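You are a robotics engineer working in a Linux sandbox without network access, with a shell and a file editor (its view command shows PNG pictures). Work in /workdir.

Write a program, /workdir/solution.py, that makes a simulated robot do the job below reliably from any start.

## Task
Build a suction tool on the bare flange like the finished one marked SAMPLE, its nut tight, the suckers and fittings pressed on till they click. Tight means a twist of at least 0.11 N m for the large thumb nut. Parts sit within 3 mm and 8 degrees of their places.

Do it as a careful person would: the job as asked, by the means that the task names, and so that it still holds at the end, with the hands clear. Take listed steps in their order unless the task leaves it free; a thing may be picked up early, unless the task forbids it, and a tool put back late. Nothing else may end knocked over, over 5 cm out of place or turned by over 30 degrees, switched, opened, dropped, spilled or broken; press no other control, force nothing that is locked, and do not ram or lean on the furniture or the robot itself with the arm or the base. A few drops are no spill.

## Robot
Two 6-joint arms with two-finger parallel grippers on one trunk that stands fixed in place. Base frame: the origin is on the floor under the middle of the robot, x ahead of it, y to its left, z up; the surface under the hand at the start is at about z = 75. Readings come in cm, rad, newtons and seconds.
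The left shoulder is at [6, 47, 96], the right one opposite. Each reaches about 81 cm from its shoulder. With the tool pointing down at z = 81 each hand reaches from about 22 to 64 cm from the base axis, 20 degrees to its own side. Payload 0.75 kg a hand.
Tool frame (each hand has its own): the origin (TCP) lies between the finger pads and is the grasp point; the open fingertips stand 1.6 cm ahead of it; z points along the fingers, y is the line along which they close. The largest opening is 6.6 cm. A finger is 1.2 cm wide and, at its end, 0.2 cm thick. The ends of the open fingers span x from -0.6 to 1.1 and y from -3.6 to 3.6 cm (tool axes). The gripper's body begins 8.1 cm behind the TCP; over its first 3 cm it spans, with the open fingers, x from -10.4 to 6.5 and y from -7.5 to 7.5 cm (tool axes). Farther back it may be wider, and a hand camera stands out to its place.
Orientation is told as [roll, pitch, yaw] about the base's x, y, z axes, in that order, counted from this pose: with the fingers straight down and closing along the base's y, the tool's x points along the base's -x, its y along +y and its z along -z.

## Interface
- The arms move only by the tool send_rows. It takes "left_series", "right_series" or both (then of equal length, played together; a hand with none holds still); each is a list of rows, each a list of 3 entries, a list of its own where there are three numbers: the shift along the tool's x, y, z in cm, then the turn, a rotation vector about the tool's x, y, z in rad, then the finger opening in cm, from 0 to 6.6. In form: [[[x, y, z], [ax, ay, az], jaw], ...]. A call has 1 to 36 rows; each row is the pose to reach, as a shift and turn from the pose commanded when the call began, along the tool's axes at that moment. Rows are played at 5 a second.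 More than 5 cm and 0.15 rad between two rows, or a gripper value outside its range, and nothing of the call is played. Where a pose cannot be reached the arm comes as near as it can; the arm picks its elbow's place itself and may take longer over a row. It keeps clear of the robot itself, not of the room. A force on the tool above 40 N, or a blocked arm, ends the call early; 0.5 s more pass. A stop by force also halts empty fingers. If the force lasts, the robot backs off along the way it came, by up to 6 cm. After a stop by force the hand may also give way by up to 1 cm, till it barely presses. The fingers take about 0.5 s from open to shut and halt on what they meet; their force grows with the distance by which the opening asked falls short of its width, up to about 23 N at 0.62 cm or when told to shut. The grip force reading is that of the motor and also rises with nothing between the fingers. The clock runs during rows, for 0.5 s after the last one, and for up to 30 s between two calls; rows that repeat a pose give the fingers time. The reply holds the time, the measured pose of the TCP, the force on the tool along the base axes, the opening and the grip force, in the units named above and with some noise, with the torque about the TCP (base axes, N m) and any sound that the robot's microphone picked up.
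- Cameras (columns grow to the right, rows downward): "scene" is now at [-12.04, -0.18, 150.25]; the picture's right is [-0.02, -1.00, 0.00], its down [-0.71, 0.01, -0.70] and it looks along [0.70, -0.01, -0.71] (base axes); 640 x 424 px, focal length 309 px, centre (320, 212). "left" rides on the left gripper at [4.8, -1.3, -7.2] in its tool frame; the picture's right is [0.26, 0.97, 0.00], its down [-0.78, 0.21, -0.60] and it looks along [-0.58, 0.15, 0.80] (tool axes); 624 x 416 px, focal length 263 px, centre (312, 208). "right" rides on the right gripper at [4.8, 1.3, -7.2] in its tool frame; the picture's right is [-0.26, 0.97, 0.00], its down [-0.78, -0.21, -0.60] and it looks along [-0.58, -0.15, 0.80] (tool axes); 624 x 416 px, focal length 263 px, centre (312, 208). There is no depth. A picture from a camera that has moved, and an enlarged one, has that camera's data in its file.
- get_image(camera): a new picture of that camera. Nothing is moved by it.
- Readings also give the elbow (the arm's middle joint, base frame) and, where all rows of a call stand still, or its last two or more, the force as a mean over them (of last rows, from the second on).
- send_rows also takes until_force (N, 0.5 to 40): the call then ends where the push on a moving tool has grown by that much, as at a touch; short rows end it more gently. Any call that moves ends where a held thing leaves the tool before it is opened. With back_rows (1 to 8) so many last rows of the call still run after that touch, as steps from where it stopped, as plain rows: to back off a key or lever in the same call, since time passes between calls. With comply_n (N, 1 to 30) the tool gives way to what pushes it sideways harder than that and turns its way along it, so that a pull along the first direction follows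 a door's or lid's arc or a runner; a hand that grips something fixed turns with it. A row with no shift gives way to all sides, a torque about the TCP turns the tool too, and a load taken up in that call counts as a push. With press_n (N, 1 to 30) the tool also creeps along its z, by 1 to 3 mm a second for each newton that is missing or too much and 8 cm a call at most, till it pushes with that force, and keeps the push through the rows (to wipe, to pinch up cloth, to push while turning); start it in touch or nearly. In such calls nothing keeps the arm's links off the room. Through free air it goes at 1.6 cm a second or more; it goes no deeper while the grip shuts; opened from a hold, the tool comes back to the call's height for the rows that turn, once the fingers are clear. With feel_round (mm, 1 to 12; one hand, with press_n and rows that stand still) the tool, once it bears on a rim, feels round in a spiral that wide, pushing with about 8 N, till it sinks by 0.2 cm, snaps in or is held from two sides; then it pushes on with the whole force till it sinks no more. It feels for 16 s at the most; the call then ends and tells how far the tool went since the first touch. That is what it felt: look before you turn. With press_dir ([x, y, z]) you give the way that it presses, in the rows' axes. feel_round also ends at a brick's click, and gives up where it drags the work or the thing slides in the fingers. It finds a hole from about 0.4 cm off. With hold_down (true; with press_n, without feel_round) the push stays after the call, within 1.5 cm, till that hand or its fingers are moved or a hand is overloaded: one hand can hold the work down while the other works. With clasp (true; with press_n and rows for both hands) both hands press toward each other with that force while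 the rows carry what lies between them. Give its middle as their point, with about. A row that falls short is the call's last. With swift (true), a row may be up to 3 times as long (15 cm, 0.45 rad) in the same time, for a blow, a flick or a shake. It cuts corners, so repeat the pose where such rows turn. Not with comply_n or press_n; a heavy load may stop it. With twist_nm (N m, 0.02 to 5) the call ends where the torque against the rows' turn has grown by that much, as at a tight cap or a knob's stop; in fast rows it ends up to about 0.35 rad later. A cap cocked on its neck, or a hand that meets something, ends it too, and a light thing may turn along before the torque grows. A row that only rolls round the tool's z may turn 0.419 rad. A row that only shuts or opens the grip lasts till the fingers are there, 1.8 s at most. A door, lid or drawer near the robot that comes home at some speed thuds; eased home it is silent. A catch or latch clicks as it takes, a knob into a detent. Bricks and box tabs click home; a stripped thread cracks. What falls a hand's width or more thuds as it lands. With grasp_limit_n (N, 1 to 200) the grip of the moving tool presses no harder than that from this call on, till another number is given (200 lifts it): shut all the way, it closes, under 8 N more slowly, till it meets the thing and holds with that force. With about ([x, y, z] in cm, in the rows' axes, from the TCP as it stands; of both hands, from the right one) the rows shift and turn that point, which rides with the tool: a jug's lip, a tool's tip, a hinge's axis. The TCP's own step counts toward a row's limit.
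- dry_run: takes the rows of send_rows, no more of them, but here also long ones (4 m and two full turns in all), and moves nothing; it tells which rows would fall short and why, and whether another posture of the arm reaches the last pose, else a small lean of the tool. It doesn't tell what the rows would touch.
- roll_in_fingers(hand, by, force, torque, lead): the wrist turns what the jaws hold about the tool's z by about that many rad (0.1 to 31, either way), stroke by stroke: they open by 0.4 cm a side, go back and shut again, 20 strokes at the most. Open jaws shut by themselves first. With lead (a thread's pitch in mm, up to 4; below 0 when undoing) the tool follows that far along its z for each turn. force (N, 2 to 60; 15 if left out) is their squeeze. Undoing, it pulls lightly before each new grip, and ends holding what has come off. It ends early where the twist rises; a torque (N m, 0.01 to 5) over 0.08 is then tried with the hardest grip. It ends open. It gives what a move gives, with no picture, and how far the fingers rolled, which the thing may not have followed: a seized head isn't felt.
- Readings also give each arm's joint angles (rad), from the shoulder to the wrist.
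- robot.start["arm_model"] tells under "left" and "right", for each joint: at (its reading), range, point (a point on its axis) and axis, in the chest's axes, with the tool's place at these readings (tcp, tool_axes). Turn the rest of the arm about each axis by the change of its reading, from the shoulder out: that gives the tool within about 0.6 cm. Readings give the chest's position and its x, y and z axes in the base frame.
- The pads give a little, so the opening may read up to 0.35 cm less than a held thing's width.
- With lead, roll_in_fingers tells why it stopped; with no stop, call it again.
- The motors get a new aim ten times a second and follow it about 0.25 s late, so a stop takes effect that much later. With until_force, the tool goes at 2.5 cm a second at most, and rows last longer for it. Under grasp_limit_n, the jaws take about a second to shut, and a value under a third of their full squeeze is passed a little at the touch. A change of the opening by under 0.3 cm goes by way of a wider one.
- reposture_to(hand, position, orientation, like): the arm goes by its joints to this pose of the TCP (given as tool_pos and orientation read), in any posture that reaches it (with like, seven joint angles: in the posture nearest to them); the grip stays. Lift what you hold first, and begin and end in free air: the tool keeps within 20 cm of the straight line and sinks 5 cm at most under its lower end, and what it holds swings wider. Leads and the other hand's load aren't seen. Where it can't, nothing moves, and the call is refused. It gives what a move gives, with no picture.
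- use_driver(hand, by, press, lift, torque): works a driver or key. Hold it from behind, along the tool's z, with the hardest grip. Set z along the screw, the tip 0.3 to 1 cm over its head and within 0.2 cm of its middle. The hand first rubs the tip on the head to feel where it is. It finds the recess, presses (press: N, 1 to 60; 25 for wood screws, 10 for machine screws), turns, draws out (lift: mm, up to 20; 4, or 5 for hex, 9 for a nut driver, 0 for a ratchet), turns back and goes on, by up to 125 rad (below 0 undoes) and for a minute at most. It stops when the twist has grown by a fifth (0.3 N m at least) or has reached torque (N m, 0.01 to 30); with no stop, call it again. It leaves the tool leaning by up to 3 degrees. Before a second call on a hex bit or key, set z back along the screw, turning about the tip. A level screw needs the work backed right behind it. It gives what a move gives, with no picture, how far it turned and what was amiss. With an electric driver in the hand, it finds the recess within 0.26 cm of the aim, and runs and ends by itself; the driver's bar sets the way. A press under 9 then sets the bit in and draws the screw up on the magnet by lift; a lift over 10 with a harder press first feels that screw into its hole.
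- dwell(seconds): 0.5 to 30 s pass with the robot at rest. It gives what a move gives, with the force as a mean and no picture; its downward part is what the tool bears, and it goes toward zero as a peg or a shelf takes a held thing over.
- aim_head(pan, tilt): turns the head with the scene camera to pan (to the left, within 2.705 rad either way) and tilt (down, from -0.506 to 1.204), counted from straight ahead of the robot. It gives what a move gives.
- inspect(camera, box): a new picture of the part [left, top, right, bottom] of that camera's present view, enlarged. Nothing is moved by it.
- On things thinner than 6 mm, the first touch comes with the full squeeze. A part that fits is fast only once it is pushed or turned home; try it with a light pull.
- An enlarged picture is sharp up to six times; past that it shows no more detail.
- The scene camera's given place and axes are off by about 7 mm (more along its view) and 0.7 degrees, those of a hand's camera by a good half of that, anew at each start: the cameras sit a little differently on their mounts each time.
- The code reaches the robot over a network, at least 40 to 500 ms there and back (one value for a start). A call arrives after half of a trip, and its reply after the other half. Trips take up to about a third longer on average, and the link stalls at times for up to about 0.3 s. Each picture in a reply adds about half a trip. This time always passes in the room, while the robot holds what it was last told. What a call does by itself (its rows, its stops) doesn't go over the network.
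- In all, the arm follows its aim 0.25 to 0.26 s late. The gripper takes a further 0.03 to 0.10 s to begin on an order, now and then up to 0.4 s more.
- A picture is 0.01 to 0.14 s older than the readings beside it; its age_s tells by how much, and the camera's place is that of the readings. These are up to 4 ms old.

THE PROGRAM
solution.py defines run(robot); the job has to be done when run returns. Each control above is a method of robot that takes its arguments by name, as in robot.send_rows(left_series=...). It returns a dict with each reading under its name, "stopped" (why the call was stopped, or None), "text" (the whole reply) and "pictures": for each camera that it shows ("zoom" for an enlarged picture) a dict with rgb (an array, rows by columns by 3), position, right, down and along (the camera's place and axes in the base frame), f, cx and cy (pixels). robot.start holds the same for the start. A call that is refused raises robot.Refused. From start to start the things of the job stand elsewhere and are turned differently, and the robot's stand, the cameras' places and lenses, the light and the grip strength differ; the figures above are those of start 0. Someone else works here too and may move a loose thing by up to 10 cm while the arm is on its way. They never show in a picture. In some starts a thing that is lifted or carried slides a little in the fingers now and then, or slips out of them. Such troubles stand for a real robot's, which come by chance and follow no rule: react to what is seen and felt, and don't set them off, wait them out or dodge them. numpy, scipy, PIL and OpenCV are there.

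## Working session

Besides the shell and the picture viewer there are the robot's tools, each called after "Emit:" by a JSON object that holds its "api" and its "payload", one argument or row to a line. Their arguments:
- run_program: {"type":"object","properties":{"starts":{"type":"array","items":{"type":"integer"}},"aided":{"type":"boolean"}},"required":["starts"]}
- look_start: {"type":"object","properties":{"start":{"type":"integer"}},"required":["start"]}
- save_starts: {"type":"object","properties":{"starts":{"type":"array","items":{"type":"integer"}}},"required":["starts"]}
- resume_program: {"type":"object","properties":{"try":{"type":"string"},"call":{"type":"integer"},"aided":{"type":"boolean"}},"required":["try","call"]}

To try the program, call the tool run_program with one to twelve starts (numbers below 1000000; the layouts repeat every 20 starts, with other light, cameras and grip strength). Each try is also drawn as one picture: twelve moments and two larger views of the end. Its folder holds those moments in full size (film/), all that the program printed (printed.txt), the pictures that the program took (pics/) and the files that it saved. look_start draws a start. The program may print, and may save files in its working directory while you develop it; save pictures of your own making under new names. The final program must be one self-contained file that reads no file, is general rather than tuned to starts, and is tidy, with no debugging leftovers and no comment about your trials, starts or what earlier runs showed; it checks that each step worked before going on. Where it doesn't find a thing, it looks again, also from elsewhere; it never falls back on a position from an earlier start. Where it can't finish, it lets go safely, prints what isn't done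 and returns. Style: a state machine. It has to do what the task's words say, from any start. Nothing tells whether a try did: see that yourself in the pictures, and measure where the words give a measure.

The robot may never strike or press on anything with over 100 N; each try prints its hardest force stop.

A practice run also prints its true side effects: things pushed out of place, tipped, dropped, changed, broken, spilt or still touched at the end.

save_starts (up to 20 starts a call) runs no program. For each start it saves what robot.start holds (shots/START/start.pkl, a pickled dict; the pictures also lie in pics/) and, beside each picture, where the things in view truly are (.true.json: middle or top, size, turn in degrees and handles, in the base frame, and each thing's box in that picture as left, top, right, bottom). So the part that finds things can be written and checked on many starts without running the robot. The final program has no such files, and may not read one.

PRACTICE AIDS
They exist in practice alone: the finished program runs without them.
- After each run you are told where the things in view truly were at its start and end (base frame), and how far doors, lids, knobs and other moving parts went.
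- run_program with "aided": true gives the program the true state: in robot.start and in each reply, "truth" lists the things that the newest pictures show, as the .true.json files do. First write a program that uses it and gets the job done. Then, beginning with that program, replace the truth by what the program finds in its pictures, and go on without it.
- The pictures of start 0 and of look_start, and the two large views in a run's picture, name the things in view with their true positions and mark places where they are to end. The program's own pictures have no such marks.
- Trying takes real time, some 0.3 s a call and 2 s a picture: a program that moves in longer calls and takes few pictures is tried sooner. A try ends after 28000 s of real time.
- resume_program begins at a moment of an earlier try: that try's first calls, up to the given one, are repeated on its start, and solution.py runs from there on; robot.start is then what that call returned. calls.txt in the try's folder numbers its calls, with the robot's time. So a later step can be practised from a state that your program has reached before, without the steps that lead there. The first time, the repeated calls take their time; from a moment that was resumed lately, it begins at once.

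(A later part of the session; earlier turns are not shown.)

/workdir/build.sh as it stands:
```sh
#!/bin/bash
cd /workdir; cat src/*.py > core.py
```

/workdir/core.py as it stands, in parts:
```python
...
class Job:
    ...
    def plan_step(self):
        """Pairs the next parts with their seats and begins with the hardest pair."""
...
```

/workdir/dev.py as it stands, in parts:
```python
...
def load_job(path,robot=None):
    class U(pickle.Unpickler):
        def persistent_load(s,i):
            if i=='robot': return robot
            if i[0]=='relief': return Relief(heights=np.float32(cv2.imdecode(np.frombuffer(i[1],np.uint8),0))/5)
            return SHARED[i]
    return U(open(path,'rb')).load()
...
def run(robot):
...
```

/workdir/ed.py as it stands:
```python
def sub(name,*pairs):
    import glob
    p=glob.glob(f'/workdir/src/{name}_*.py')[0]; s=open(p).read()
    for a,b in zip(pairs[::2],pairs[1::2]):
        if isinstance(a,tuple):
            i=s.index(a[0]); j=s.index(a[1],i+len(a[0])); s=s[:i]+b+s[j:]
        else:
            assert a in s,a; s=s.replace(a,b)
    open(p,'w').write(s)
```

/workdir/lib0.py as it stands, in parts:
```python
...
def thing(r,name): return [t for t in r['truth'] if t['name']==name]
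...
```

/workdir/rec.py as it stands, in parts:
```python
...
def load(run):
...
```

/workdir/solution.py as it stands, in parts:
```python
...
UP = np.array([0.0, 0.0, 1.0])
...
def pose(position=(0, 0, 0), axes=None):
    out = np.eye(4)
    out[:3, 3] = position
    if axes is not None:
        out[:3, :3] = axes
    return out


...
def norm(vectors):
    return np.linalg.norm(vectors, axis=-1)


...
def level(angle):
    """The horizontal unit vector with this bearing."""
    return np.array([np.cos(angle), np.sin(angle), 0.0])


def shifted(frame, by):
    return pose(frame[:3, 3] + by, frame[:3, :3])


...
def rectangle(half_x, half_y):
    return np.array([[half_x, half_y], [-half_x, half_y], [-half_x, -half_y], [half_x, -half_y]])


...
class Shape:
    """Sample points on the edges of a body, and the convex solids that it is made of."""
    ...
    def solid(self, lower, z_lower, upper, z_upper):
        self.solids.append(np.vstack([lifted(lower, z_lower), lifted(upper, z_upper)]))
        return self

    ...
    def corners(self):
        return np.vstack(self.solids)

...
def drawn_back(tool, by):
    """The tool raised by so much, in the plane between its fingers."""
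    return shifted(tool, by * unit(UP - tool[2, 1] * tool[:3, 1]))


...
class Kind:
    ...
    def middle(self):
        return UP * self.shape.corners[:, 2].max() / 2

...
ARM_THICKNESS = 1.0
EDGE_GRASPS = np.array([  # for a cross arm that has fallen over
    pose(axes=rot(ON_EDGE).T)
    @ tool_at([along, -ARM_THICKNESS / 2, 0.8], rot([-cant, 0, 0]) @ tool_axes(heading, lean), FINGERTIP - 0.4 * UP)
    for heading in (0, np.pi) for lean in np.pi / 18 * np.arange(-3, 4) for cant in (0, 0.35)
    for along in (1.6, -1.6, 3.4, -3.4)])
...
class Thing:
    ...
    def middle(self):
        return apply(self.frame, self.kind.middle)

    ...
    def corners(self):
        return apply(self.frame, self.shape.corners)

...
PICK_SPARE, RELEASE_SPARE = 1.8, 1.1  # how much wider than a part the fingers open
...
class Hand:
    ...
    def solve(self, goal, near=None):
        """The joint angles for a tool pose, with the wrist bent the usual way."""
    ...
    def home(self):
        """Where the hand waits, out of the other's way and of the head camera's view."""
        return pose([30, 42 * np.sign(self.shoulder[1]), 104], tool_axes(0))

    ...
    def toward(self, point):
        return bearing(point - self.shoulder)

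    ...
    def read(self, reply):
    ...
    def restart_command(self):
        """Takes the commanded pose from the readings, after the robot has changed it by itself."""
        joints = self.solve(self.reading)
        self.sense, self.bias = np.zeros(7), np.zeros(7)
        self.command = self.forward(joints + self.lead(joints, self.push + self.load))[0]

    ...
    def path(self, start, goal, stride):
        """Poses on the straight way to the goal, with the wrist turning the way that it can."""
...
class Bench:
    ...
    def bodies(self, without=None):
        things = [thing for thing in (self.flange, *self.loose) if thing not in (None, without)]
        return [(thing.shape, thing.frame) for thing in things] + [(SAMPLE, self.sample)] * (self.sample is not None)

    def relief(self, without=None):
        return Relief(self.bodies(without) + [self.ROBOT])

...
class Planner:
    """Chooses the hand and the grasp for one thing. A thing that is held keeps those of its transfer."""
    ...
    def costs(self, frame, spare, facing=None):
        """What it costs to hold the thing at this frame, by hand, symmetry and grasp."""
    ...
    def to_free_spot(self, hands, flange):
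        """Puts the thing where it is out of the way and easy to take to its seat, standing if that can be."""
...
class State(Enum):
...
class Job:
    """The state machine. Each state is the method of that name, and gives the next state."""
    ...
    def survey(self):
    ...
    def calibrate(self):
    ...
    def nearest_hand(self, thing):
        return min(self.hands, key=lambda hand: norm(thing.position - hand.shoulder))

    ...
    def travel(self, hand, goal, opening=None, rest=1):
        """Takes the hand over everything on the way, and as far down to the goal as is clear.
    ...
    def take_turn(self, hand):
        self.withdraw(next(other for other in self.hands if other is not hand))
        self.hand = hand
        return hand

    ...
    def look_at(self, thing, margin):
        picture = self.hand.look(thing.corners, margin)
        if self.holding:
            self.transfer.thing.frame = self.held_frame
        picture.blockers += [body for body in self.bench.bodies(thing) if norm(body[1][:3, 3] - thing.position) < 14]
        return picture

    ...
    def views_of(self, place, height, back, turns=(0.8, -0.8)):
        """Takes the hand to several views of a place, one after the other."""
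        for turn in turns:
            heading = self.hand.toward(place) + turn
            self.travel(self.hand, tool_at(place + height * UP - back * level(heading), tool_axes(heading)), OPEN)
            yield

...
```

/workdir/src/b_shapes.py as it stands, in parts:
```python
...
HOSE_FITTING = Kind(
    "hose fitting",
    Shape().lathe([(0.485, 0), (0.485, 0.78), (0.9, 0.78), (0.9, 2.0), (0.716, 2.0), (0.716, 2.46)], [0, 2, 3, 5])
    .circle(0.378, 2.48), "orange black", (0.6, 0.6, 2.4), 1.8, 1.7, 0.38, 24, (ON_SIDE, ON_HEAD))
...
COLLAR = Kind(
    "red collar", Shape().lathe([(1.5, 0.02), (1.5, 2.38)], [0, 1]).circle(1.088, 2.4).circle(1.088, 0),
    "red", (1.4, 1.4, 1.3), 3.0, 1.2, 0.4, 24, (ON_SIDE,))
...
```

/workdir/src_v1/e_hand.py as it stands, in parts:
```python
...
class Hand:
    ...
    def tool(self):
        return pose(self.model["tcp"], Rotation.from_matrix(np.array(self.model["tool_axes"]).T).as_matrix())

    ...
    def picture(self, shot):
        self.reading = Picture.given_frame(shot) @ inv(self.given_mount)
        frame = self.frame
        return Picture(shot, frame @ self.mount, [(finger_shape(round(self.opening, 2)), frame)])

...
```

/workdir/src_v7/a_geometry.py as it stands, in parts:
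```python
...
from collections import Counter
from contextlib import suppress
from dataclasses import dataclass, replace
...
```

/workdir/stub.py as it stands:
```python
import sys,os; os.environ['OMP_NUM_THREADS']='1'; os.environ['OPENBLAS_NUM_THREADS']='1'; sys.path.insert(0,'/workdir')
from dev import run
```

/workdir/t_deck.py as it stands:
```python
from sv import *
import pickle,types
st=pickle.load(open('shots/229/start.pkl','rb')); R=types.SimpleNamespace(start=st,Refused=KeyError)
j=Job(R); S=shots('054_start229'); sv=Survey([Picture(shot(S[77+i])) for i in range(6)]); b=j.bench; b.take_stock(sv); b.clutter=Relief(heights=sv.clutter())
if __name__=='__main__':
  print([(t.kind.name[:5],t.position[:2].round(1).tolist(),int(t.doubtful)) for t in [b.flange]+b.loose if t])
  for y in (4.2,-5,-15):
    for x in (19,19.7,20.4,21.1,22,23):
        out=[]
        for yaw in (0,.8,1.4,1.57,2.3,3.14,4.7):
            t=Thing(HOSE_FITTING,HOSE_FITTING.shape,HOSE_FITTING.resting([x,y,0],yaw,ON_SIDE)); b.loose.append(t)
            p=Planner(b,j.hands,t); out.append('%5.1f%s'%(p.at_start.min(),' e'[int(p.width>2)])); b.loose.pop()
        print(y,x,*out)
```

```bash
cd /workdir; python - <<'E'
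from ed import sub
sub('b','''ROBOT_DECK = Shape().solid(rectangle(17.8, 60), 78, rectangle(17.8, 60), 82.5)
''','''DECK_EDGE = 17.8  # how far ahead the deck that bears the arms reaches
ROBOT_DECK = Shape().solid(rectangle(DECK_EDGE, 60), 78, rectangle(DECK_EDGE, 60), 82.5)
''')
sub('d','''ROBOT_DECK.corners[:, 0].max()] = 11''','''DECK_EDGE] = 11''')
sub('f','''    ROBOT = (ROBOT_DECK, pose([0.8, 0, 0.8]))  # with the distance that the arms keep from it
''','',
'''        self.flange_was = None  # its pose before the last survey
''','''        self.deck = pose()      # where the robot stands among the things as the head camera sees them
        self.flange_was = None  # its pose before the last survey
''',
'''    def parts(self, kind):
        return [thing for thing in self.loose if thing.kind is kind]
''','''    @property
    def robot(self):
        """The robot's deck, with the distance that the arms keep from it."""
        return ROBOT_DECK, shifted(self.deck, [0.8, 0, 0.8])

    def parts(self, kind):
        return [thing for thing in self.loose if thing.kind is kind]

    def neighbours(self, thing):
        return [other for other in self.loose if other is not thing and norm(other.corners - thing.middle).min() < 4]
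''',
'''self.bodies(without) + [self.ROBOT]''','''self.bodies(without) + [self.robot]''',
'''work_place), self.ROBOT]''','''work_place), self.robot]''',
'''        if holding:
            self.hands, self.grasps, self.width = [holding.hand], holding.grasp[None], holding.width
        elif thing.upright or self.kind.round:
            self.hands, self.grasps, self.width = hands, self.kind.grasps, self.kind.width
        else:
            self.hands, self.grasps, self.width = hands, EDGE_GRASPS, ARM_THICKNESS
        self.by_edge = self.width != self.kind.width and not self.kind.round
        self.relief = bench.relief(thing)
        self.at_start = np.zeros((1, 1, 1)) if holding else self.costs(thing.frame, PICK_SPARE)
        if self.kind.round and not thing.upright and np.isinf(self.at_start).all():
            self.grasps, self.width = self.kind.end_grasps, 2 * self.kind.middle[2]
            self.at_start = self.costs(thing.frame, PICK_SPARE)
''','''        self.hands, self.relief = [holding.hand] if holding else hands, bench.relief(thing)
        if holding:
            self.grasps, self.width, self.at_start = holding.grasp[None], holding.width, np.zeros((1, 1, 1))
        elif thing.upright:
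            self.choose(self.kind.grasps, self.kind.width)
        elif not self.kind.round:
            self.choose(EDGE_GRASPS, ARM_THICKNESS)
        else:
            usual = self.choose(self.kind.grasps, self.kind.width)
            if usual <= self.choose(self.kind.end_grasps, 2 * self.kind.middle[2]) + 2 * self.DETOUR:
                self.choose(self.kind.grasps, self.kind.width)

    def choose(self, grasps, width):
        """Settles on these grasps, and gives the least cost of picking the thing up with one of them."""
        self.grasps, self.width = grasps, width
        self.at_start = self.costs(self.thing.frame, PICK_SPARE)
        return self.at_start.min()

    @property
    def by_edge(self):
        return self.width != self.kind.width and not self.kind.round
''')
sub('g','''(36, 26, 0.3), (46, 16, -2.6)):''','''(36, 26, 0.3), (46, 16, -2.6), (23, 18, -3)):''',
'''flange.position * [1, 1, 0])
        return State.PLAN
''','''flange.position * [1, 1, 0])
        self.bench.deck = pose(np.mean([one.origin for one in self.hands], 0))
        return State.PLAN
''',
'''        self.take_turn(self.nearest_hand(thing))
        pictures = [self.look_at(thing, 2.5) for _ in self.views_of(thing.middle, 4, 2)]
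''','''        outward = self.take_turn(self.nearest_hand(thing)).toward(thing.middle)

        def over_deck(turn):
            return max(DECK_EDGE - (thing.middle - 5.5 * level(outward + turn))[0], 0)

        turns = sorted((0.8, -0.8, 2, -2), key=over_deck)[:2]
        pictures = [self.look_at(thing, 2.5) for _ in self.views_of(thing.middle, 4, 2, turns)]
''',
'''        return min(options, key=lambda transfer: transfer.cost)

    def plan_for_held''','''        if all(np.isinf(transfer.cost) for transfer in options):
            options += [Planner(self.bench, self.hands, other).to_free_spot(self.hands, flange)
                        for other in self.bench.neighbours(planners[row].thing)]
        return min(options, key=lambda transfer: transfer.cost)

    def plan_for_held''',
'''"""Pairs the next parts with their seats and begins with the hardest pair."""''','''"""Pairs the next parts with their seats and begins with the hardest pair, making room for it if need be."""''',
'''thing.position) < 14]
''','''thing.position) < 14]
        picture.blockers.append((ROBOT_DECK, self.bench.deck))
''')
E
./build.sh; python t_deck.py; grep -n "ROBOT\b" *.py | grep -v "^sol\|^core"; cat > resume.py <<'E'
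from dev import *
import dev,glob
def go(robot,now):
    robot.start=pickle.load(open('/workdir/shots/229/start.pkl','rb'))
    j=Job(robot)
    for h in j.hands: h.read(now); h.push=0; h.restart_command()
    for h in j.hands:
        h.read(robot.reposture_to(hand=h.side,position=h.home[:3,3].tolist(),orientation=[0,0,0],like=h.solve(h.home,h.model['at']).tolist())); h.command=h.home
    j.survey(); j.calibrate(); j.calibrate()
    c=Job.completed
    Job.completed=lambda s:(c(s),State.FINISH)[1]
    core.PATIENCE=35
    j.run(State.PLAN)
E
cp stub.py solution.py; sed -n 1,200p scen.py | grep -n "def topple_short" -A32
```

```text
[('flang', [34.1, 0.8], 0), ('black', [48.2, 4.7], 0), ('white', [28.7, -13.7], 0), ('red c', [22.3, 7.3], 0), ('sucke', [32.7, -9.4], 0), ('sucke', [29.5, 31.8], 0), ('sucke', [33.2, 19.8], 0), ('sucke', [38.8, 21.0], 0), ('silen', [26.5, -23.9], 0), ('thumb', [24.4, 16.5], 0)]
4.2 19  32.2    inf    inf    inf    inf    inf    inf 
4.2 19.7   inf    inf    inf    inf    inf   27.6    inf 
4.2 20.4   inf    inf    inf    inf    inf    inf    inf 
4.2 21.1   inf    inf    inf    inf    inf    inf    inf 
4.2 22   inf    inf   20.7   20.8    inf    inf   20.8 
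4.2 23   inf    7.5e  12.3   12.4    5.8    inf   10.2 
-5 19  13.6    inf    inf    inf    inf    inf    inf 
-5 19.7   3.7    inf   25.4e   7.4e   inf    6.1    7.4e
-5 20.4   2.8   16.6    7.4e   5.0e   inf    3.7    5.0e
-5 21.1   1.9    6.9    5.0e   3.2e  16.9    2.2    3.2e
-5 22   1.5    4.0    3.2e   2.2e   4.8    1.8    2.6e
-5 23   1.4    2.3   10.2   10.2    3.9    1.6   10.2 
-15 19  13.6    inf    inf    inf    inf    inf    inf 
-15 19.7   3.7    inf   25.4e   7.4e   inf    6.1    7.4e
-15 20.4   2.8   27.6    7.4e   5.0e   inf    3.7    5.0e
-15 21.1   2.0    7.1    5.0e   3.3e   8.1    2.3    3.3e
-15 22   1.4    4.0    3.3e   2.3e   4.7    1.7    2.4e
-15 23   1.1    2.3   10.2   10.2    3.8    1.4   10.2 
159:def topple_short(robot,n):
160-    plan=Job.plan
161-    Job.plan=lambda j: State.FINISH if len(j.bench.done)==2 else plan(j)
162-    topple(robot,n)
```

Emit:
{"api": "resume_program", "payload": {
  "try": "054_start229",
  "call": 74,
  "aided": true
}}

```text
start 229: the program ran to its end; ended at 458 s after 115 calls; force stops 0; side effects: none; picture: runs/056_start229/film.png
truly, at the start (base frame, cm): bare tool flange middle [35.1, 9.3, 78.9], turned -170.0 degrees; red collar middle [22.9, 6.9, 76.2], turned 55.0 degrees; black cross arm middle [48.8, 4.1, 76.6], turned -96.0 degrees; white cross arm middle [29.3, -14.1, 76.1], turned -63.0 degrees; large thumb nut middle [25.0, 16.0, 75.7], turned 144.0 degrees; black hose fitting middle [22.0, -2.6, 76.2], turned -3.0 degrees; brass silencer middle [27.0, -24.2, 76.3], turned -163.0 degrees; blue sucker middle [30.1, 31.2, 76.1], turned -21.0 degrees; blue sucker middle [39.3, 20.5, 76.1], turned -160.0 degrees; blue sucker middle [35.2, -0.5, 76.1], turned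 90.0 degrees; blue sucker middle [33.7, 19.3, 76.1], turned 56.0 degrees; small wooden holder middle [39.5, -12.0, 75.5], turned -90.0 degrees; short test block middle [50.0, -20.0, 78.7], turned -93.0 degrees; middle test block middle [58.0, -18.5, 79.5], turned -88.0 degrees; power switch middle [59.2, -28.2, 79.8], turned to 20.0 degrees (shut 0.0, open 20.0); tall test block middle [66.0, -20.0, 80.5], turned -82.0 degrees
truly, at the end (base frame, cm): bare tool flange middle [34.6, 0.3, 78.9], turned -170.0 degrees; red collar middle [22.9, 6.9, 76.2], turned 55.0 degrees; black cross arm middle [48.8, 4.1, 76.6], turned -96.0 degrees; white cross arm middle [29.3, -14.1, 76.1], turned -63.0 degrees; large thumb nut middle [25.0, 16.0, 75.7], turned 144.0 degrees; black hose fitting middle [19.7, 4.6, 75.9], turned 18.0 degrees; brass silencer middle [27.0, -24.2, 76.3], turned -163.0 degrees; blue sucker middle [30.1, 31.2, 76.1], turned -21.0 degrees; blue sucker middle [39.3, 20.5, 76.1], turned -160.0 degrees; blue sucker middle [33.3, -9.8, 76.1], turned 87.0 degrees; blue sucker middle [33.7, 19.3, 76.1], turned 56.0 degrees; usb stick middle [46.4, -51.7, 75.4], turned -20.0 degrees; speed dial middle [59.2, -40.3, 80.4], turned to 70.0 degrees (shut 0.0, open 70.0); probe button middle [59.1, -36.0, 79.8], slid to -0.0 (shut 0.0, open 0.3); down button middle [58.8, -32.7, 79.8], slid to -0.0 (shut 0.0, open 0.3); short test block middle [50.0, -20.0, 78.7], turned -93.0 degrees
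truly, parts that move: power switch turns from 0 (shut) to 20 (open) degrees: 20 at the start, 20 to 20 on the way, 20 at the end; speed dial turns from 0 (shut) to 70 (open) degrees: 70 at the start, 70 to 70 on the way, 70 at the end; probe button slides from 0 (shut) to 3 (open) mm: -0 at the start, -0 to -0 on the way, -0 at the end; down button slides from 0 (shut) to 3 (open) mm: -0 at the start, -0 to -0 on the way, -0 at the end; parts scale tare button slides from 0 (shut) to 2 (open) mm: -0 at the start, -0 to -0 on the way, -0 at the end; up button slides from 0 (shut) to 3 (open) mm: -0 at the start, -0 to -0 on the way, -0 at the end; emergency stop slides from 0 (shut) to 7 (open) mm: 0 at the start, 0 to 0 on the way, 0 at the end; cycle button slides from 0 (shut) to 3 (open) mm: -0 at the start, -0 to -0 on the way, -0 at the end
```

```bash
cd /workdir; cp sol_054.py solution.py; cut -c1-260 runs/056_start229/dev.txt
```

```text
== SURVEY call 2 t 146.7 real 72 
  stock True [('flang', [34.1, 0.8]), ('black', [48.2, 4.7]), ('white', [28.7, -13.7]), ('red c', [22.3, 7.3]), ('sucke', [32.7, -9.4]), ('sucke', [29.5, 31.8]), ('sucke', [33.2, 19.8]), ('sucke', [38.8, 21.0]), ('silen', [26.5, -23.9]), ('thumb', [24.4, 16.5]
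== CALIBRATE call 10 t 148.0 real 88 
  cal 0.96/144 0.82/480 [ 0.    0.22  0.    0.11 -0.28 -0.48  0.  ] [34.81  0.55]
  cal 0.88/144 0.89/445 [-0.    0.23  0.    0.07 -0.4  -0.46 -1.25] [34.78  0.47]
  cal 0.84/472 [ 0.    0.27  0.    0.01 -0.36 -0.44 -0.45] [34.83  0.46]
  cal 0.90/461 [ 0.    0.28  0.   -0.02 -0.36 -0.37 -0.36] [34.85  0.47]
  cal 0.84/432 [-0.    0.29  0.   -0.01 -0.36 -0.38 -0.36] [34.84  0.47]
  origin [-0.78  0.31  0.  ] TRUE fla [34.6, 0.3] z75.0 tilt0 yaw-170.0
== CALIBRATE call 22 t 186.4 real 109 
  cal 0.97/144 0.89/462 [-0.   -0.07  0.   -0.06 -1.07 -0.54 -0.  ] [34.91  0.01]
  cal 0.98/144 0.89/460 [ 0.   -0.09  0.   -0.04 -1.11 -0.53  2.32] [35.09 -0.14]
  cal 0.85/417 [-0.   -0.23  0.    0.21 -1.5  -0.66  1.98] [35.22 -0.29]
  cal 0.87/383 [-0.   -0.14  0.    0.08 -1.44 -0.61  1.75] [35.23 -0.2 ]
  cal 0.84/427 [-0.   -0.14  0.    0.07 -1.44 -0.6   1.74] [35.22 -0.2 ]
  origin [-1.16  0.98  0.  ] TRUE fla [34.6, 0.3] z75.0 tilt0 yaw-170.0
== SEARCH call 35 t 214.9 real 128 
  stock True [('flang', [34.1, 0.8]), ('black', [48.2, 4.7]), ('white', [28.7, -13.7]), ('red c', [22.3, 7.3]), ('sucke', [32.7, -9.4]), ('sucke', [29.5, 31.8]), ('sucke', [33.2, 19.8]), ('sucke', [38.8, 21.0]), ('silen', [26.5, -23.9]), ('thumb', [24.4, 16.5]
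  stock True [('flang', [34.1, 0.8]), ('black', [48.2, 4.7]), ('white', [28.7, -13.7]), ('red c', [22.3, 7.3]), ('sucke', [32.7, -9.4]), ('sucke', [29.5, 31.8]), ('sucke', [33.2, 19.8]), ('sucke', [38.8, 21.0]), ('silen', [26.5, -23.9]), ('thumb', [24.4, 16.5]
  stock True [('flang', [34.1, 0.8]), ('black', [48.2, 4.7]), ('white', [28.7, -13.7]), ('red c', [22.3, 7.3]), ('sucke', [32.7, -9.4]), ('sucke', [29.5, 31.8]), ('sucke', [33.2, 19.8]), ('sucke', [38.8, 21.0]), ('silen', [26.5, -23.9]), ('thumb', [24.4, 16.5]
  stock True [('flang', [34.1, 0.8]), ('black', [48.2, 4.7]), ('white', [28.7, -13.7]), ('red c', [22.3, 7.3]), ('sucke', [32.7, -9.4]), ('sucke', [29.5, 31.8]), ('sucke', [33.2, 19.8]), ('sucke', [38.8, 21.0]), ('silen', [26.5, -23.9]), ('thumb', [24.4, 16.5]
  stock True [('flang', [34.1, 0.8]), ('black', [48.2, 4.7]), ('white', [28.7, -13.7]), ('red c', [22.3, 7.3]), ('sucke', [32.7, -9.4]), ('sucke', [29.5, 31.8]), ('sucke', [33.2, 19.8]), ('sucke', [38.8, 21.0]), ('silen', [26.5, -23.9]), ('thumb', [24.4, 16.5]
  stock True [('flang', [34.1, 0.8]), ('black', [48.2, 4.7]), ('white', [28.7, -13.7]), ('red c', [22.3, 7.3]), ('sucke', [32.7, -9.4]), ('sucke', [29.5, 31.8]), ('sucke', [33.2, 19.8]), ('sucke', [38.8, 21.0]), ('silen', [26.5, -23.9]), ('thumb', [24.4, 16.5]
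  stock True [('flang', [34.1, 0.8]), ('black', [48.2, 4.7]), ('white', [28.7, -13.7]), ('red c', [22.3, 7.3]), ('sucke', [32.7, -9.4]), ('sucke', [29.5, 31.8]), ('sucke', [33.2, 19.8]), ('sucke', [38.8, 21.0]), ('silen', [26.5, -23.9]), ('thumb', [24.4, 16.5]
  stock True [('flang', [34.1, 0.8]), ('black', [48.2, 4.7]), ('white', [28.7, -13.7]), ('red c', [22.3, 7.3]), ('sucke', [32.7, -9.4]), ('sucke', [29.5, 31.8]), ('sucke', [33.2, 19.8]), ('sucke', [38.8, 21.0]), ('silen', [26.5, -23.9]), ('thumb', [24.4, 16.5]
  stock True [('flang', [34.1, 0.8]), ('black', [48.2, 4.7]), ('white', [28.7, -13.7]), ('red c', [22.3, 7.3]), ('sucke', [32.7, -9.4]), ('sucke', [29.5, 31.8]), ('sucke', [33.2, 19.8]), ('sucke', [38.8, 21.0]), ('silen', [26.5, -23.9]), ('thumb', [24.4, 16.5]
== EXAMINE call 55 t 283.2 real 186 
PRINT 60 examined PLAN [19.22  4.94] t90 [0.58 0.58 0.58] TRUE hos [19.7, 4.6] z74.7 tilt90 yaw18.0
== PICK call 60 t 302.5 real 199 left hose fitting cost 77.4 lean 30 head -90 [19.6   3.78 75.88] -> [40.1  12.33 75.9 ] 
PRINT 62 PICK: the hose fitting is not where it was seen 0.29/20 0.26/28
== RECOVER call 62 t 308.8 real 203 
== SURVEY call 63 t 311.4 real 204 
  stock True [('flang', [34.1, 0.8]), ('black', [48.2, 4.7]), ('white', [28.7, -13.7]), ('red c', [22.3, 7.3]), ('sucke', [32.7, -9.4]), ('sucke', [29.5, 31.8]), ('sucke', [33.2, 19.8]), ('sucke', [38.8, 21.0]), ('silen', [26.5, -23.9]), ('thumb', [24.4, 16.5]
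== SEARCH call 72 t 319.0 real 222 
  stock True [('flang', [34.1, 0.8]), ('black', [48.2, 4.7]), ('white', [28.7, -13.7]), ('red c', [22.3, 7.3]), ('sucke', [32.7, -9.4]), ('sucke', [29.5, 31.8]), ('sucke', [33.2, 19.8]), ('sucke', [38.8, 21.0]), ('silen', [26.5, -23.9]), ('thumb', [24.4, 16.5]
  stock True [('flang', [34.1, 0.8]), ('black', [48.2, 4.7]), ('white', [28.7, -13.7]), ('red c', [22.3, 7.3]), ('sucke', [32.7, -9.4]), ('sucke', [29.5, 31.8]), ('sucke', [33.2, 19.8]), ('sucke', [38.8, 21.0]), ('silen', [26.5, -23.9]), ('thumb', [24.4, 16.5]
  stock True [('flang', [34.1, 0.8]), ('black', [48.2, 4.7]), ('white', [28.7, -13.7]), ('red c', [22.3, 7.3]), ('sucke', [32.7, -9.4]), ('sucke', [29.5, 31.8]), ('sucke', [33.2, 19.8]), ('sucke', [38.8, 21.0]), ('silen', [26.5, -23.9]), ('thumb', [24.4, 16.5]
  stock True [('flang', [34.1, 0.8]), ('black', [48.2, 4.7]), ('white', [28.7, -13.7]), ('red c', [22.3, 7.3]), ('sucke', [32.7, -9.4]), ('sucke', [29.5, 31.8]), ('sucke', [33.2, 19.8]), ('sucke', [38.8, 21.0]), ('silen', [26.5, -23.9]), ('thumb', [24.4, 16.5]
  stock True [('flang', [34.1, 0.8]), ('black', [48.2, 4.7]), ('white', [28.7, -13.7]), ('red c', [22.3, 7.3]), ('sucke', [32.7, -9.4]), ('sucke', [29.5, 31.8]), ('sucke', [33.2, 19.8]), ('sucke', [38.8, 21.0]), ('silen', [26.5, -23.9]), ('thumb', [24.4, 16.5]
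== EXAMINE call 82 t 364.4 real 255 
PRINT 86 examined PLAN [19.23  4.96] t90 [0.6  0.59 0.59] TRUE hos [19.7, 4.6] z74.7 tilt90 yaw18.0
== PICK call 86 t 373.6 real 263 left hose fitting cost 77.4 lean 30 head -91 [19.61  3.79 75.9 ] -> [40.1  12.33 75.9 ] 
PRINT 88 PICK: the hose fitting is not where it was seen 0.37/29 0.36/12
== RECOVER call 88 t 380.0 real 267 
== SURVEY call 89 t 382.6 real 268 
  stock True [('flang', [34.1, 0.8]), ('black', [48.2, 4.7]), ('white', [28.7, -13.7]), ('red c', [22.3, 7.3]), ('sucke', [32.7, -9.4]), ('sucke', [29.5, 31.8]), ('sucke', [33.2, 19.8]), ('sucke', [38.8, 21.0]), ('silen', [26.5, -23.9]), ('thumb', [24.4, 16.5]
== SEARCH call 98 t 390.2 real 286 
  stock True [('flang', [34.1, 0.8]), ('black', [48.2, 4.7]), ('white', [28.7, -13.7]), ('red c', [22.3, 7.3]), ('sucke', [32.7, -9.4]), ('sucke', [29.5, 31.8]), ('sucke', [33.2, 19.8]), ('sucke', [38.8, 21.0]), ('silen', [26.5, -23.9]), ('thumb', [24.4, 16.5]
  stock True [('flang', [34.1, 0.8]), ('black', [48.2, 4.7]), ('white', [28.7, -13.7]), ('red c', [22.3, 7.3]), ('sucke', [32.7, -9.4]), ('sucke', [29.5, 31.8]), ('sucke', [33.2, 19.8]), ('sucke', [38.8, 21.0]), ('silen', [26.5, -23.9]), ('thumb', [24.4, 16.5]
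  stock True [('flang', [34.1, 0.8]), ('black', [48.2, 4.7]), ('white', [28.7, -13.7]), ('red c', [22.3, 7.3]), ('sucke', [32.7, -9.4]), ('sucke', [29.5, 31.8]), ('sucke', [33.2, 19.8]), ('sucke', [38.8, 21.0]), ('silen', [26.5, -23.9]), ('thumb', [24.4, 16.5]
  stock True [('flang', [34.1, 0.8]), ('black', [48.2, 4.7]), ('white', [28.7, -13.7]), ('red c', [22.3, 7.3]), ('sucke', [32.7, -9.4]), ('sucke', [29.5, 31.8]), ('sucke', [33.2, 19.8]), ('sucke', [38.8, 21.0]), ('silen', [26.5, -23.9]), ('thumb', [24.4, 16.5]
  stock True [('flang', [34.1, 0.8]), ('black', [48.2, 4.7]), ('white', [28.7, -13.7]), ('red c', [22.3, 7.3]), ('sucke', [32.7, -9.4]), ('sucke', [29.5, 31.8]), ('sucke', [33.2, 19.8]), ('sucke', [38.8, 21.0]), ('silen', [26.5, -23.9]), ('thumb', [24.4, 16.5]
== EXAMINE call 108 t 434.9 real 318 
PRINT 112 examined PLAN [19.23  4.95] t90 [0.6  0.58 0.58] TRUE hos [19.7, 4.6] z74.7 tilt90 yaw18.0
== PICK call 112 t 444.5 real 327 left hose fitting cost 77.4 lean 30 head -91 [19.6   3.78 75.89] -> [40.1  12.33 75.9 ] 
PRINT 114 PICK: the hose fitting is not where it was seen 0.15/6 0.15/14
== FINISH call 114 t 450.9 real 330 
PRINT 115 Not done: hose fitting in AIR IN, silencer in VENT, red collar on the post, black cross arm on the post, white cross arm on the post, thumb nut on the stud, first sucker on the black arm, second sucker on the black arm, first sucker on the white arm,
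```

```bash
cd /workdir; python - <<'E'
from ed import sub
sub('g','''        if all(np.isinf(transfer.cost) for transfer in options):
            options += [Planner(self.bench, self.hands, other).to_free_spot(self.hands, flange)
                        for other in self.bench.neighbours(planners[row].thing)]
        return min(options, key=lambda transfer: transfer.cost)
''','''        clearings = [planner.to_free_spot(self.hands, flange) for planner in planners[row].hindrances()]
        return min(clearings or options, key=lambda transfer: transfer.cost)
''')
sub('f','''
    def neighbours(self, thing):
        return [other for other in self.loose if other is not thing and norm(other.corners - thing.middle).min() < 4]
''','',
'''    def link(self, at_start''','''    def hindrances(self):
        """Planners for the parts that lie so close around the thing that it pays to take one away first."""
        cleared, cost = copy(self.bench), self.at_start.min()
        cleared.loose = [other for other in self.bench.loose if norm(other.corners - self.thing.middle).min() > 4]
        if cost < 2 * self.DETOUR or cost <= Planner(cleared, self.hands, self.thing).at_start.min() + 1.5 * self.DETOUR:
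            return []
        planners = [Planner(self.bench, self.hands, other) for other in self.bench.loose if other not in cleared.loose]
        return [planner for planner in planners if planner.at_start.min() < cost]

    def link(self, at_start''')
E
head -30 src/a_geometry.py; sed -i 's/^from contextlib import suppress/from contextlib import suppress\nfrom copy import copy/' src/a_geometry.py; ./build.sh; mkdir -p /tmp/w; cd /tmp/w; PYTHONPATH=/workdir python - <<'E'
from dev import *
j=load_job('/workdir/runs/056_start229/ck/60_plan.pkl'); b=j.bench
t=b.parts(HOSE_FITTING)[0]
def show():
    p=Planner(b,j.hands,t); print(p.width,p.at_start.min((1,2)))
    tr=j.plan_step(); tool=tr.start@tr.grasp; print(tr.thing.kind.name,tr.hand.side,tr.cost,tr.width,tr.end[:3,3],'z',tool[:3,2],'x',tool[:3,0])
show(); b.loose.remove(b.parts(COLLAR)[0]); show()
E
cd /workdir; python - <<'E'
import rec,cv2,numpy as np
L=rec.load('/workdir/runs/056_start229'); ims=[]
for c in (45,58,60,62):
    for p in L[c][2]['pictures'].values(): ims.append(cv2.resize(p['rgb'][...,::-1],(390,260)))
cv2.imwrite('v/a.png',np.hstack(ims))
E
```

```text
"""Builds the suction tool on the bare flange.

The parts are found by colour in the head camera and measured by fitting the edges of their
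shapes in the hand cameras. Each arm first calibrates itself on its own fingers and on the
flange. A state machine then fetches, seats and checks one part after the other.
Lengths are in cm, angles in rad, poses are 4 x 4 matrices.
"""
from collections import Counter
from contextlib import suppress
from dataclasses import dataclass, replace
from enum import Enum, auto
from functools import cached_property, lru_cache

import cv2
import numpy as np
from scipy.optimize import least_squares, linear_sum_assignment
from scipy.spatial import ConvexHull
from scipy.spatial.transform import Rotation

BENCH = 75.0
UP = np.array([0.0, 0.0, 1.0])


# ---------------------------------------------------------------- geometry

def pose(position=(0, 0, 0), axes=None):
    out = np.eye(4)
    out[:3, 3] = position
    if axes is not None:
        out[:3, :3] = axesTraceback (most recent call last):
  File "<stdin>", line 1, in <module>
  File "/workdir/dev.py", line 3, in <module>
    import numpy as np,cv2
ModuleNotFoundError: No module named 'cv2'
```

View /workdir/v/a.png

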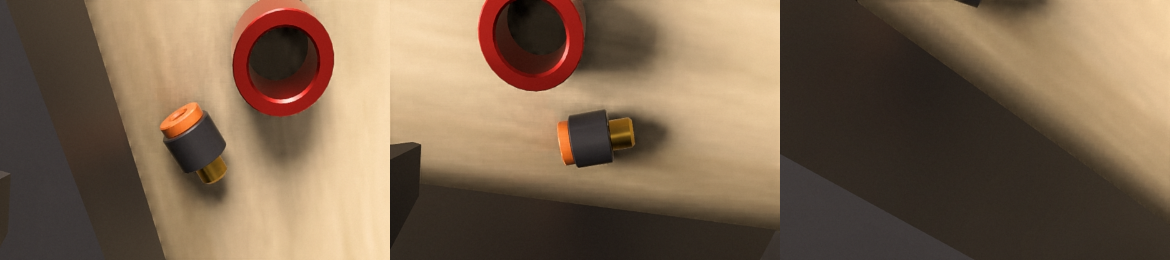

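```bash
cd /workdir; python - <<'E'
from ed import sub
sub('f','''    @property
    def robot(self):''','''    @property
    def deck_edge(self):
        return self.deck[0, 3] + DECK_EDGE

    @property
    def robot(self):''')
sub('g','max(DECK_EDGE - (thing.middle','max(self.bench.deck_edge - (thing.middle',
'''        self.travel(hand, shifted(drawn_back(thing.frame @ transfer.grasp, 2.2), 2.8 * UP), transfer.width + PICK_SPARE)
''','''        above = shifted(drawn_back(thing.frame @ transfer.grasp, 2.2), 2.8 * UP)
        above[0, 3] = max(above[0, 3], self.bench.deck_edge + 6)
        self.travel(hand, above, transfer.width + PICK_SPARE)
''')
E
./build.sh; cd /tmp/w; python - <<'E'
import sys; sys.path.insert(0,'/workdir')
from dev import *
j=load_job('/workdir/runs/056_start229/ck/60_plan.pkl'); b=j.bench
t=b.parts(HOSE_FITTING)[0]
def show():
    p=Planner(b,j.hands,t); print(p.width,p.at_start.min((1,2)))
    tr=j.plan_step(); tool=tr.start@tr.grasp; print(tr.thing.kind.name,tr.hand.side,tr.cost,tr.width,tr.end[:3,3],'z',tool[:3,2],'x',tool[:3,0])
show(); b.loose.remove(b.parts(COLLAR)[0]); show()
E
cd /workdir; cat > resume.py <<'E'
from dev import *
import dev,glob
def go(robot,now):
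    run,ck=open('/workdir/resume.txt').read().split()[:2]
    robot.start=pickle.load(open('/workdir/shots/229/start.pkl','rb'))
    j=load_job(f'/workdir/runs/{run}/ck/{ck}.pkl',robot)
    c=Job.completed
    Job.completed=lambda s:(c(s),State.FINISH)[1]
    core.PATIENCE=30
    j.run(State.PLAN)
E
echo 056_start229 60_plan > resume.txt; cp stub.py solution.py; sed -n '70,78p;130,137p' runs/056_start229/calls.txt; wc -l runs/056_start229/calls.txt
```

```text
2.46 [25.65   inf]
hose fitting left 77.36028923706955 2.46 [40.1  12.33 75.9 ] z [-0.47 -0.16 -0.87] x [ 0.82  0.27 -0.5 ]
2.46 [25.65   inf]
hose fitting left 77.36028923706955 2.46 [40.1  12.33 75.9 ] z [-0.47 -0.16 -0.87] x [ 0.82  0.27 -0.5 ]
70 129.3 s inspect
71 135.3 s send_rows
72 135.6 s inspect
73 138.1 s send_rows
74 144.5 s send_rows
75 145.6 s reposture_to
76 146.7 s reposture_to
77 148.0 s aim_head
78 148.3 s get_image
130 293.1 s send_rows
131 298.1 s send_rows
132 298.5 s inspect
133 302.5 s send_rows
134 302.8 s inspect
135 308.8 s send_rows
136 309.1 s inspect
137 311.4 s send_rows
189 runs/056_start229/calls.txt
```

Emit:
{"api": "resume_program", "payload": {
  "try": "056_start229",
  "call": 134,
  "aided": true
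}}

```text
start 229: the program ran to its end; ended at 427 s after 63 calls; force stops 0; side effects: none; picture: runs/057_start229/film.png
truly, at the start (base frame, cm): bare tool flange middle [35.1, 9.3, 78.9], turned -170.0 degrees; red collar middle [22.9, 6.9, 76.2], turned 55.0 degrees; black cross arm middle [48.8, 4.1, 76.6], turned -96.0 degrees; white cross arm middle [29.3, -14.1, 76.1], turned -63.0 degrees; large thumb nut middle [25.0, 16.0, 75.7], turned 144.0 degrees; black hose fitting middle [22.0, -2.6, 76.2], turned -3.0 degrees; brass silencer middle [27.0, -24.2, 76.3], turned -163.0 degrees; blue sucker middle [30.1, 31.2, 76.1], turned -21.0 degrees; blue sucker middle [39.3, 20.5, 76.1], turned -160.0 degrees; blue sucker middle [35.2, -0.5, 76.1], turned 90.0 degrees; blue sucker middle [33.7, 19.3, 76.1], turned 56.0 degrees; small wooden holder middle [39.5, -12.0, 75.5], turned -90.0 degrees; short test block middle [50.0, -20.0, 78.7], turned -93.0 degrees; middle test block middle [58.0, -18.5, 79.5], turned -88.0 degrees; power switch middle [59.2, -28.2, 79.8], turned to 20.0 degrees (shut 0.0, open 20.0); tall test block middle [66.0, -20.0, 80.5], turned -82.0 degrees
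truly, at the end (base frame, cm): bare tool flange middle [34.6, 0.3, 78.9], turned -170.0 degrees; red collar middle [22.9, 6.9, 76.2], turned 55.0 degrees; black cross arm middle [48.8, 4.1, 76.6], turned -96.0 degrees; white cross arm middle [29.3, -14.1, 76.1], turned -63.0 degrees; large thumb nut middle [25.0, 16.0, 75.7], turned 144.0 degrees; black hose fitting middle [37.6, 3.9, 77.1], turned 126.0 degrees; blue sucker middle [30.1, 31.2, 76.1], turned -21.0 degrees; blue sucker middle [39.3, 20.5, 76.1], turned -160.0 degrees; blue sucker middle [33.3, -9.8, 76.1], turned 87.0 degrees; blue sucker middle [33.7, 19.3, 76.1], turned 56.0 degrees; usb stick middle [46.4, -51.7, 75.4], turned -20.0 degrees; speed dial middle [59.2, -40.3, 80.4], turned to 70.0 degrees (shut 0.0, open 70.0); probe button middle [59.1, -36.0, 79.8], slid to -0.0 (shut 0.0, open 0.3); down button middle [58.8, -32.7, 79.8], slid to -0.0 (shut 0.0, open 0.3); short test block middle [50.0, -20.0, 78.7], turned -93.0 degrees; cycle button middle [62.0, -35.7, 79.8], slid to -0.0 (shut 0.0, open 0.3)
truly, parts that move: power switch turns from 0 (shut) to 20 (open) degrees: 20 at the start, 20 to 20 on the way, 20 at the end; speed dial turns from 0 (shut) to 70 (open) degrees: 70 at the start, 70 to 70 on the way, 70 at the end; emergency stop slides from 0 (shut) to 7 (open) mm: 0 at the start, 0 to 0 on the way, 0 at the end; probe button slides from 0 (shut) to 3 (open) mm: -0 at the start, -0 to -0 on the way, -0 at the end; down button slides from 0 (shut) to 3 (open) mm: -0 at the start, -0 to -0 on the way, -0 at the end; cycle button slides from 0 (shut) to 3 (open) mm: -0 at the start, -0 to -0 on the way, -0 at the end
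```

```bash
cd /workdir; cp sol_054.py solution.py; d=$(ls -d runs/* | tail -1); echo $d; grep -v "^  stock" $d/dev.txt | cut -c1-220
```

```text
runs/057_start229
== PICK call 0 t None real 73 left hose fitting cost 77.4 lean 30 head -90 [19.6   3.78 75.88] -> [40.1  12.33 75.9 ] 
  sight 2 hose f 0.70/82 [19.75  3.93 75.92] [ -17.48   54.56 -162.26] TRUE hos [19.7, 4.6] z74.7 tilt90 yaw18.0
  sight 4 hose f 0.68/98 [19.71  3.97 75.9 ] [ -18.21   54.32 -161.51] TRUE hos [19.7, 4.6] z74.7 tilt90 yaw18.0
    lined 6 [ 0.12 -0.02  0.03]
   held 0.61/84 0.67/81 [ 0.18 -0.5   1.31] [ -0.2 -57.3] w2.45 Fz -3.9
== PUT_DOWN call 9 t 317.6 real 83 left hose fitting cost 0.0 lean 1 head 16 [19.72  3.52 77.63] -> [40.1  12.33 75.9 ] 
  release 13 [-0.1  -0.16  0.18] [-0.1 -0.1 -0.1] Fz 8.5
== EXAMINE call 16 t 333.9 real 97 
PRINT 20 examined PLAN [39.22 11.27] t90 [0.7  0.69 0.68] TRUE hos [39.8, 10.9] z74.6 tilt90 yaw150.0
== PICK call 20 t 341.4 real 105 left hose fitting cost 14.1 lean 0 head -73 [39.84 12.34 75.68] -> [31.51 12.24 75.9 ] 
  sight 22 hose f 0.71/132 [39.84 12.35 75.68] [-28.58 -49.66 120.97] TRUE hos [39.8, 10.9] z74.6 tilt90 yaw150.0
  sight 24 hose f 0.70/130 [39.79 12.33 75.67] [-28.89 -49.48 121.11] TRUE hos [39.8, 10.9] z74.6 tilt90 yaw150.0
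    lined 26 [-0.1  -0.01 -0.03]
   held 0.78/108 [0.3  0.01 0.99] [-57.3   0.5] w1.66 Fz -4.7
== PUT_DOWN call 29 t 359.1 real 116 left hose fitting cost 0.0 lean 0 head 51 [39.55 12.61 76.93] -> [31.51 12.24 75.9 ] 
  release 33 [0.22 0.11 0.06] [0.2 0.2 0.1] Fz 8.5
== EXAMINE call 36 t 373.7 real 126 
PRINT 40 examined PLAN [32.86 12.57] t90 [0.68 0.65 0.65] TRUE hos [33.3, 12.1] z75.0 tilt90 yaw-90.0
== PICK call 40 t 380.4 real 133 left hose fitting cost 7.9 lean 45 head -130 [31.63 12.58 75.7 ] -> [37.1   4.35 75.71] hose fitting in AIR IN
  sight 42 hose f 0.80/138 [31.54 12.51 75.67] [ 57.3    0.05 -19.66] TRUE hos [33.3, 12.1] z75.0 tilt90 yaw-90.0
  sight 44 hose f 0.82/131 [31.54 12.54 75.69] [ 57.3   -0.02 -25.38] TRUE hos [33.3, 12.1] z75.0 tilt90 yaw-90.0
    lined 46 [ 0.01  0.07 -0.02]
   held 0.80/117 [0.16 0.   1.11] [40.9 -0.4] w1.66 Fz -4.3
== SEAT call 49 t 399.5 real 144 left hose fitting cost 4.5 lean 46 head 92 [31.51 12.68 77.26] -> [37.1   4.35 75.71] hose fitting in AIR IN
  seat 52 held 0.76/116 [ 0.17 -0.    1.1 ] [40.6 -0.7] w1.66 | fl 0.87/393 err [-0.11  0.05  3.22] [ 0.6 -0.2 -0.5] Fz -3.7 TRUE hos [37.5, 3.9] z79.0 tilt1 yaw124.0 TRUE fla [34.6, 0.3] z75.0 tilt0 yaw-170.0
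  seat 55 held 0.77/116 [ 0.16 -0.01  1.11] [40.4 -0.1] w1.66 | fl 0.87/291 err [0.03 0.01 1.21] [ 0.7  0.6 -0.4] Fz 2.7 TRUE hos [37.6, 3.9] z77.0 tilt1 yaw125.0 TRUE fla [34.6, 0.3] z75.0 tilt0 yaw-170.0
    lined 55 [0.02 0.02 0.43]
  seat 58 held 0.79/116 [ 0.16 -0.01  1.11] [40.4 -0. ] w1.66 | fl 0.86/260 err [-0.01  0.03  0.39] [ 1.   0.3 -0.1] Fz 2.8 TRUE hos [37.6, 3.9] z76.2 tilt1 yaw126.0 TRUE fla [34.6, 0.3] z75.0 tilt0 yaw-170.0
== PRESS call 58 t 413.8 real 158 
    lined 58 [-0.    0.05 -0.  ]
      !! 59 {'heard': 'snap'}
  release 59 [-0.03  0.03 -0.02] [ 0.9  0.2 -0. ] Fz 5.1
== FINISH call 62 t 421.9 real 162 
PRINT 63 Not done: silencer in VENT, red collar on the post, black cross arm on the post, white cross arm on the post, thumb nut on the stud, first sucker on the black arm, second sucker on the black arm, first sucker on
```

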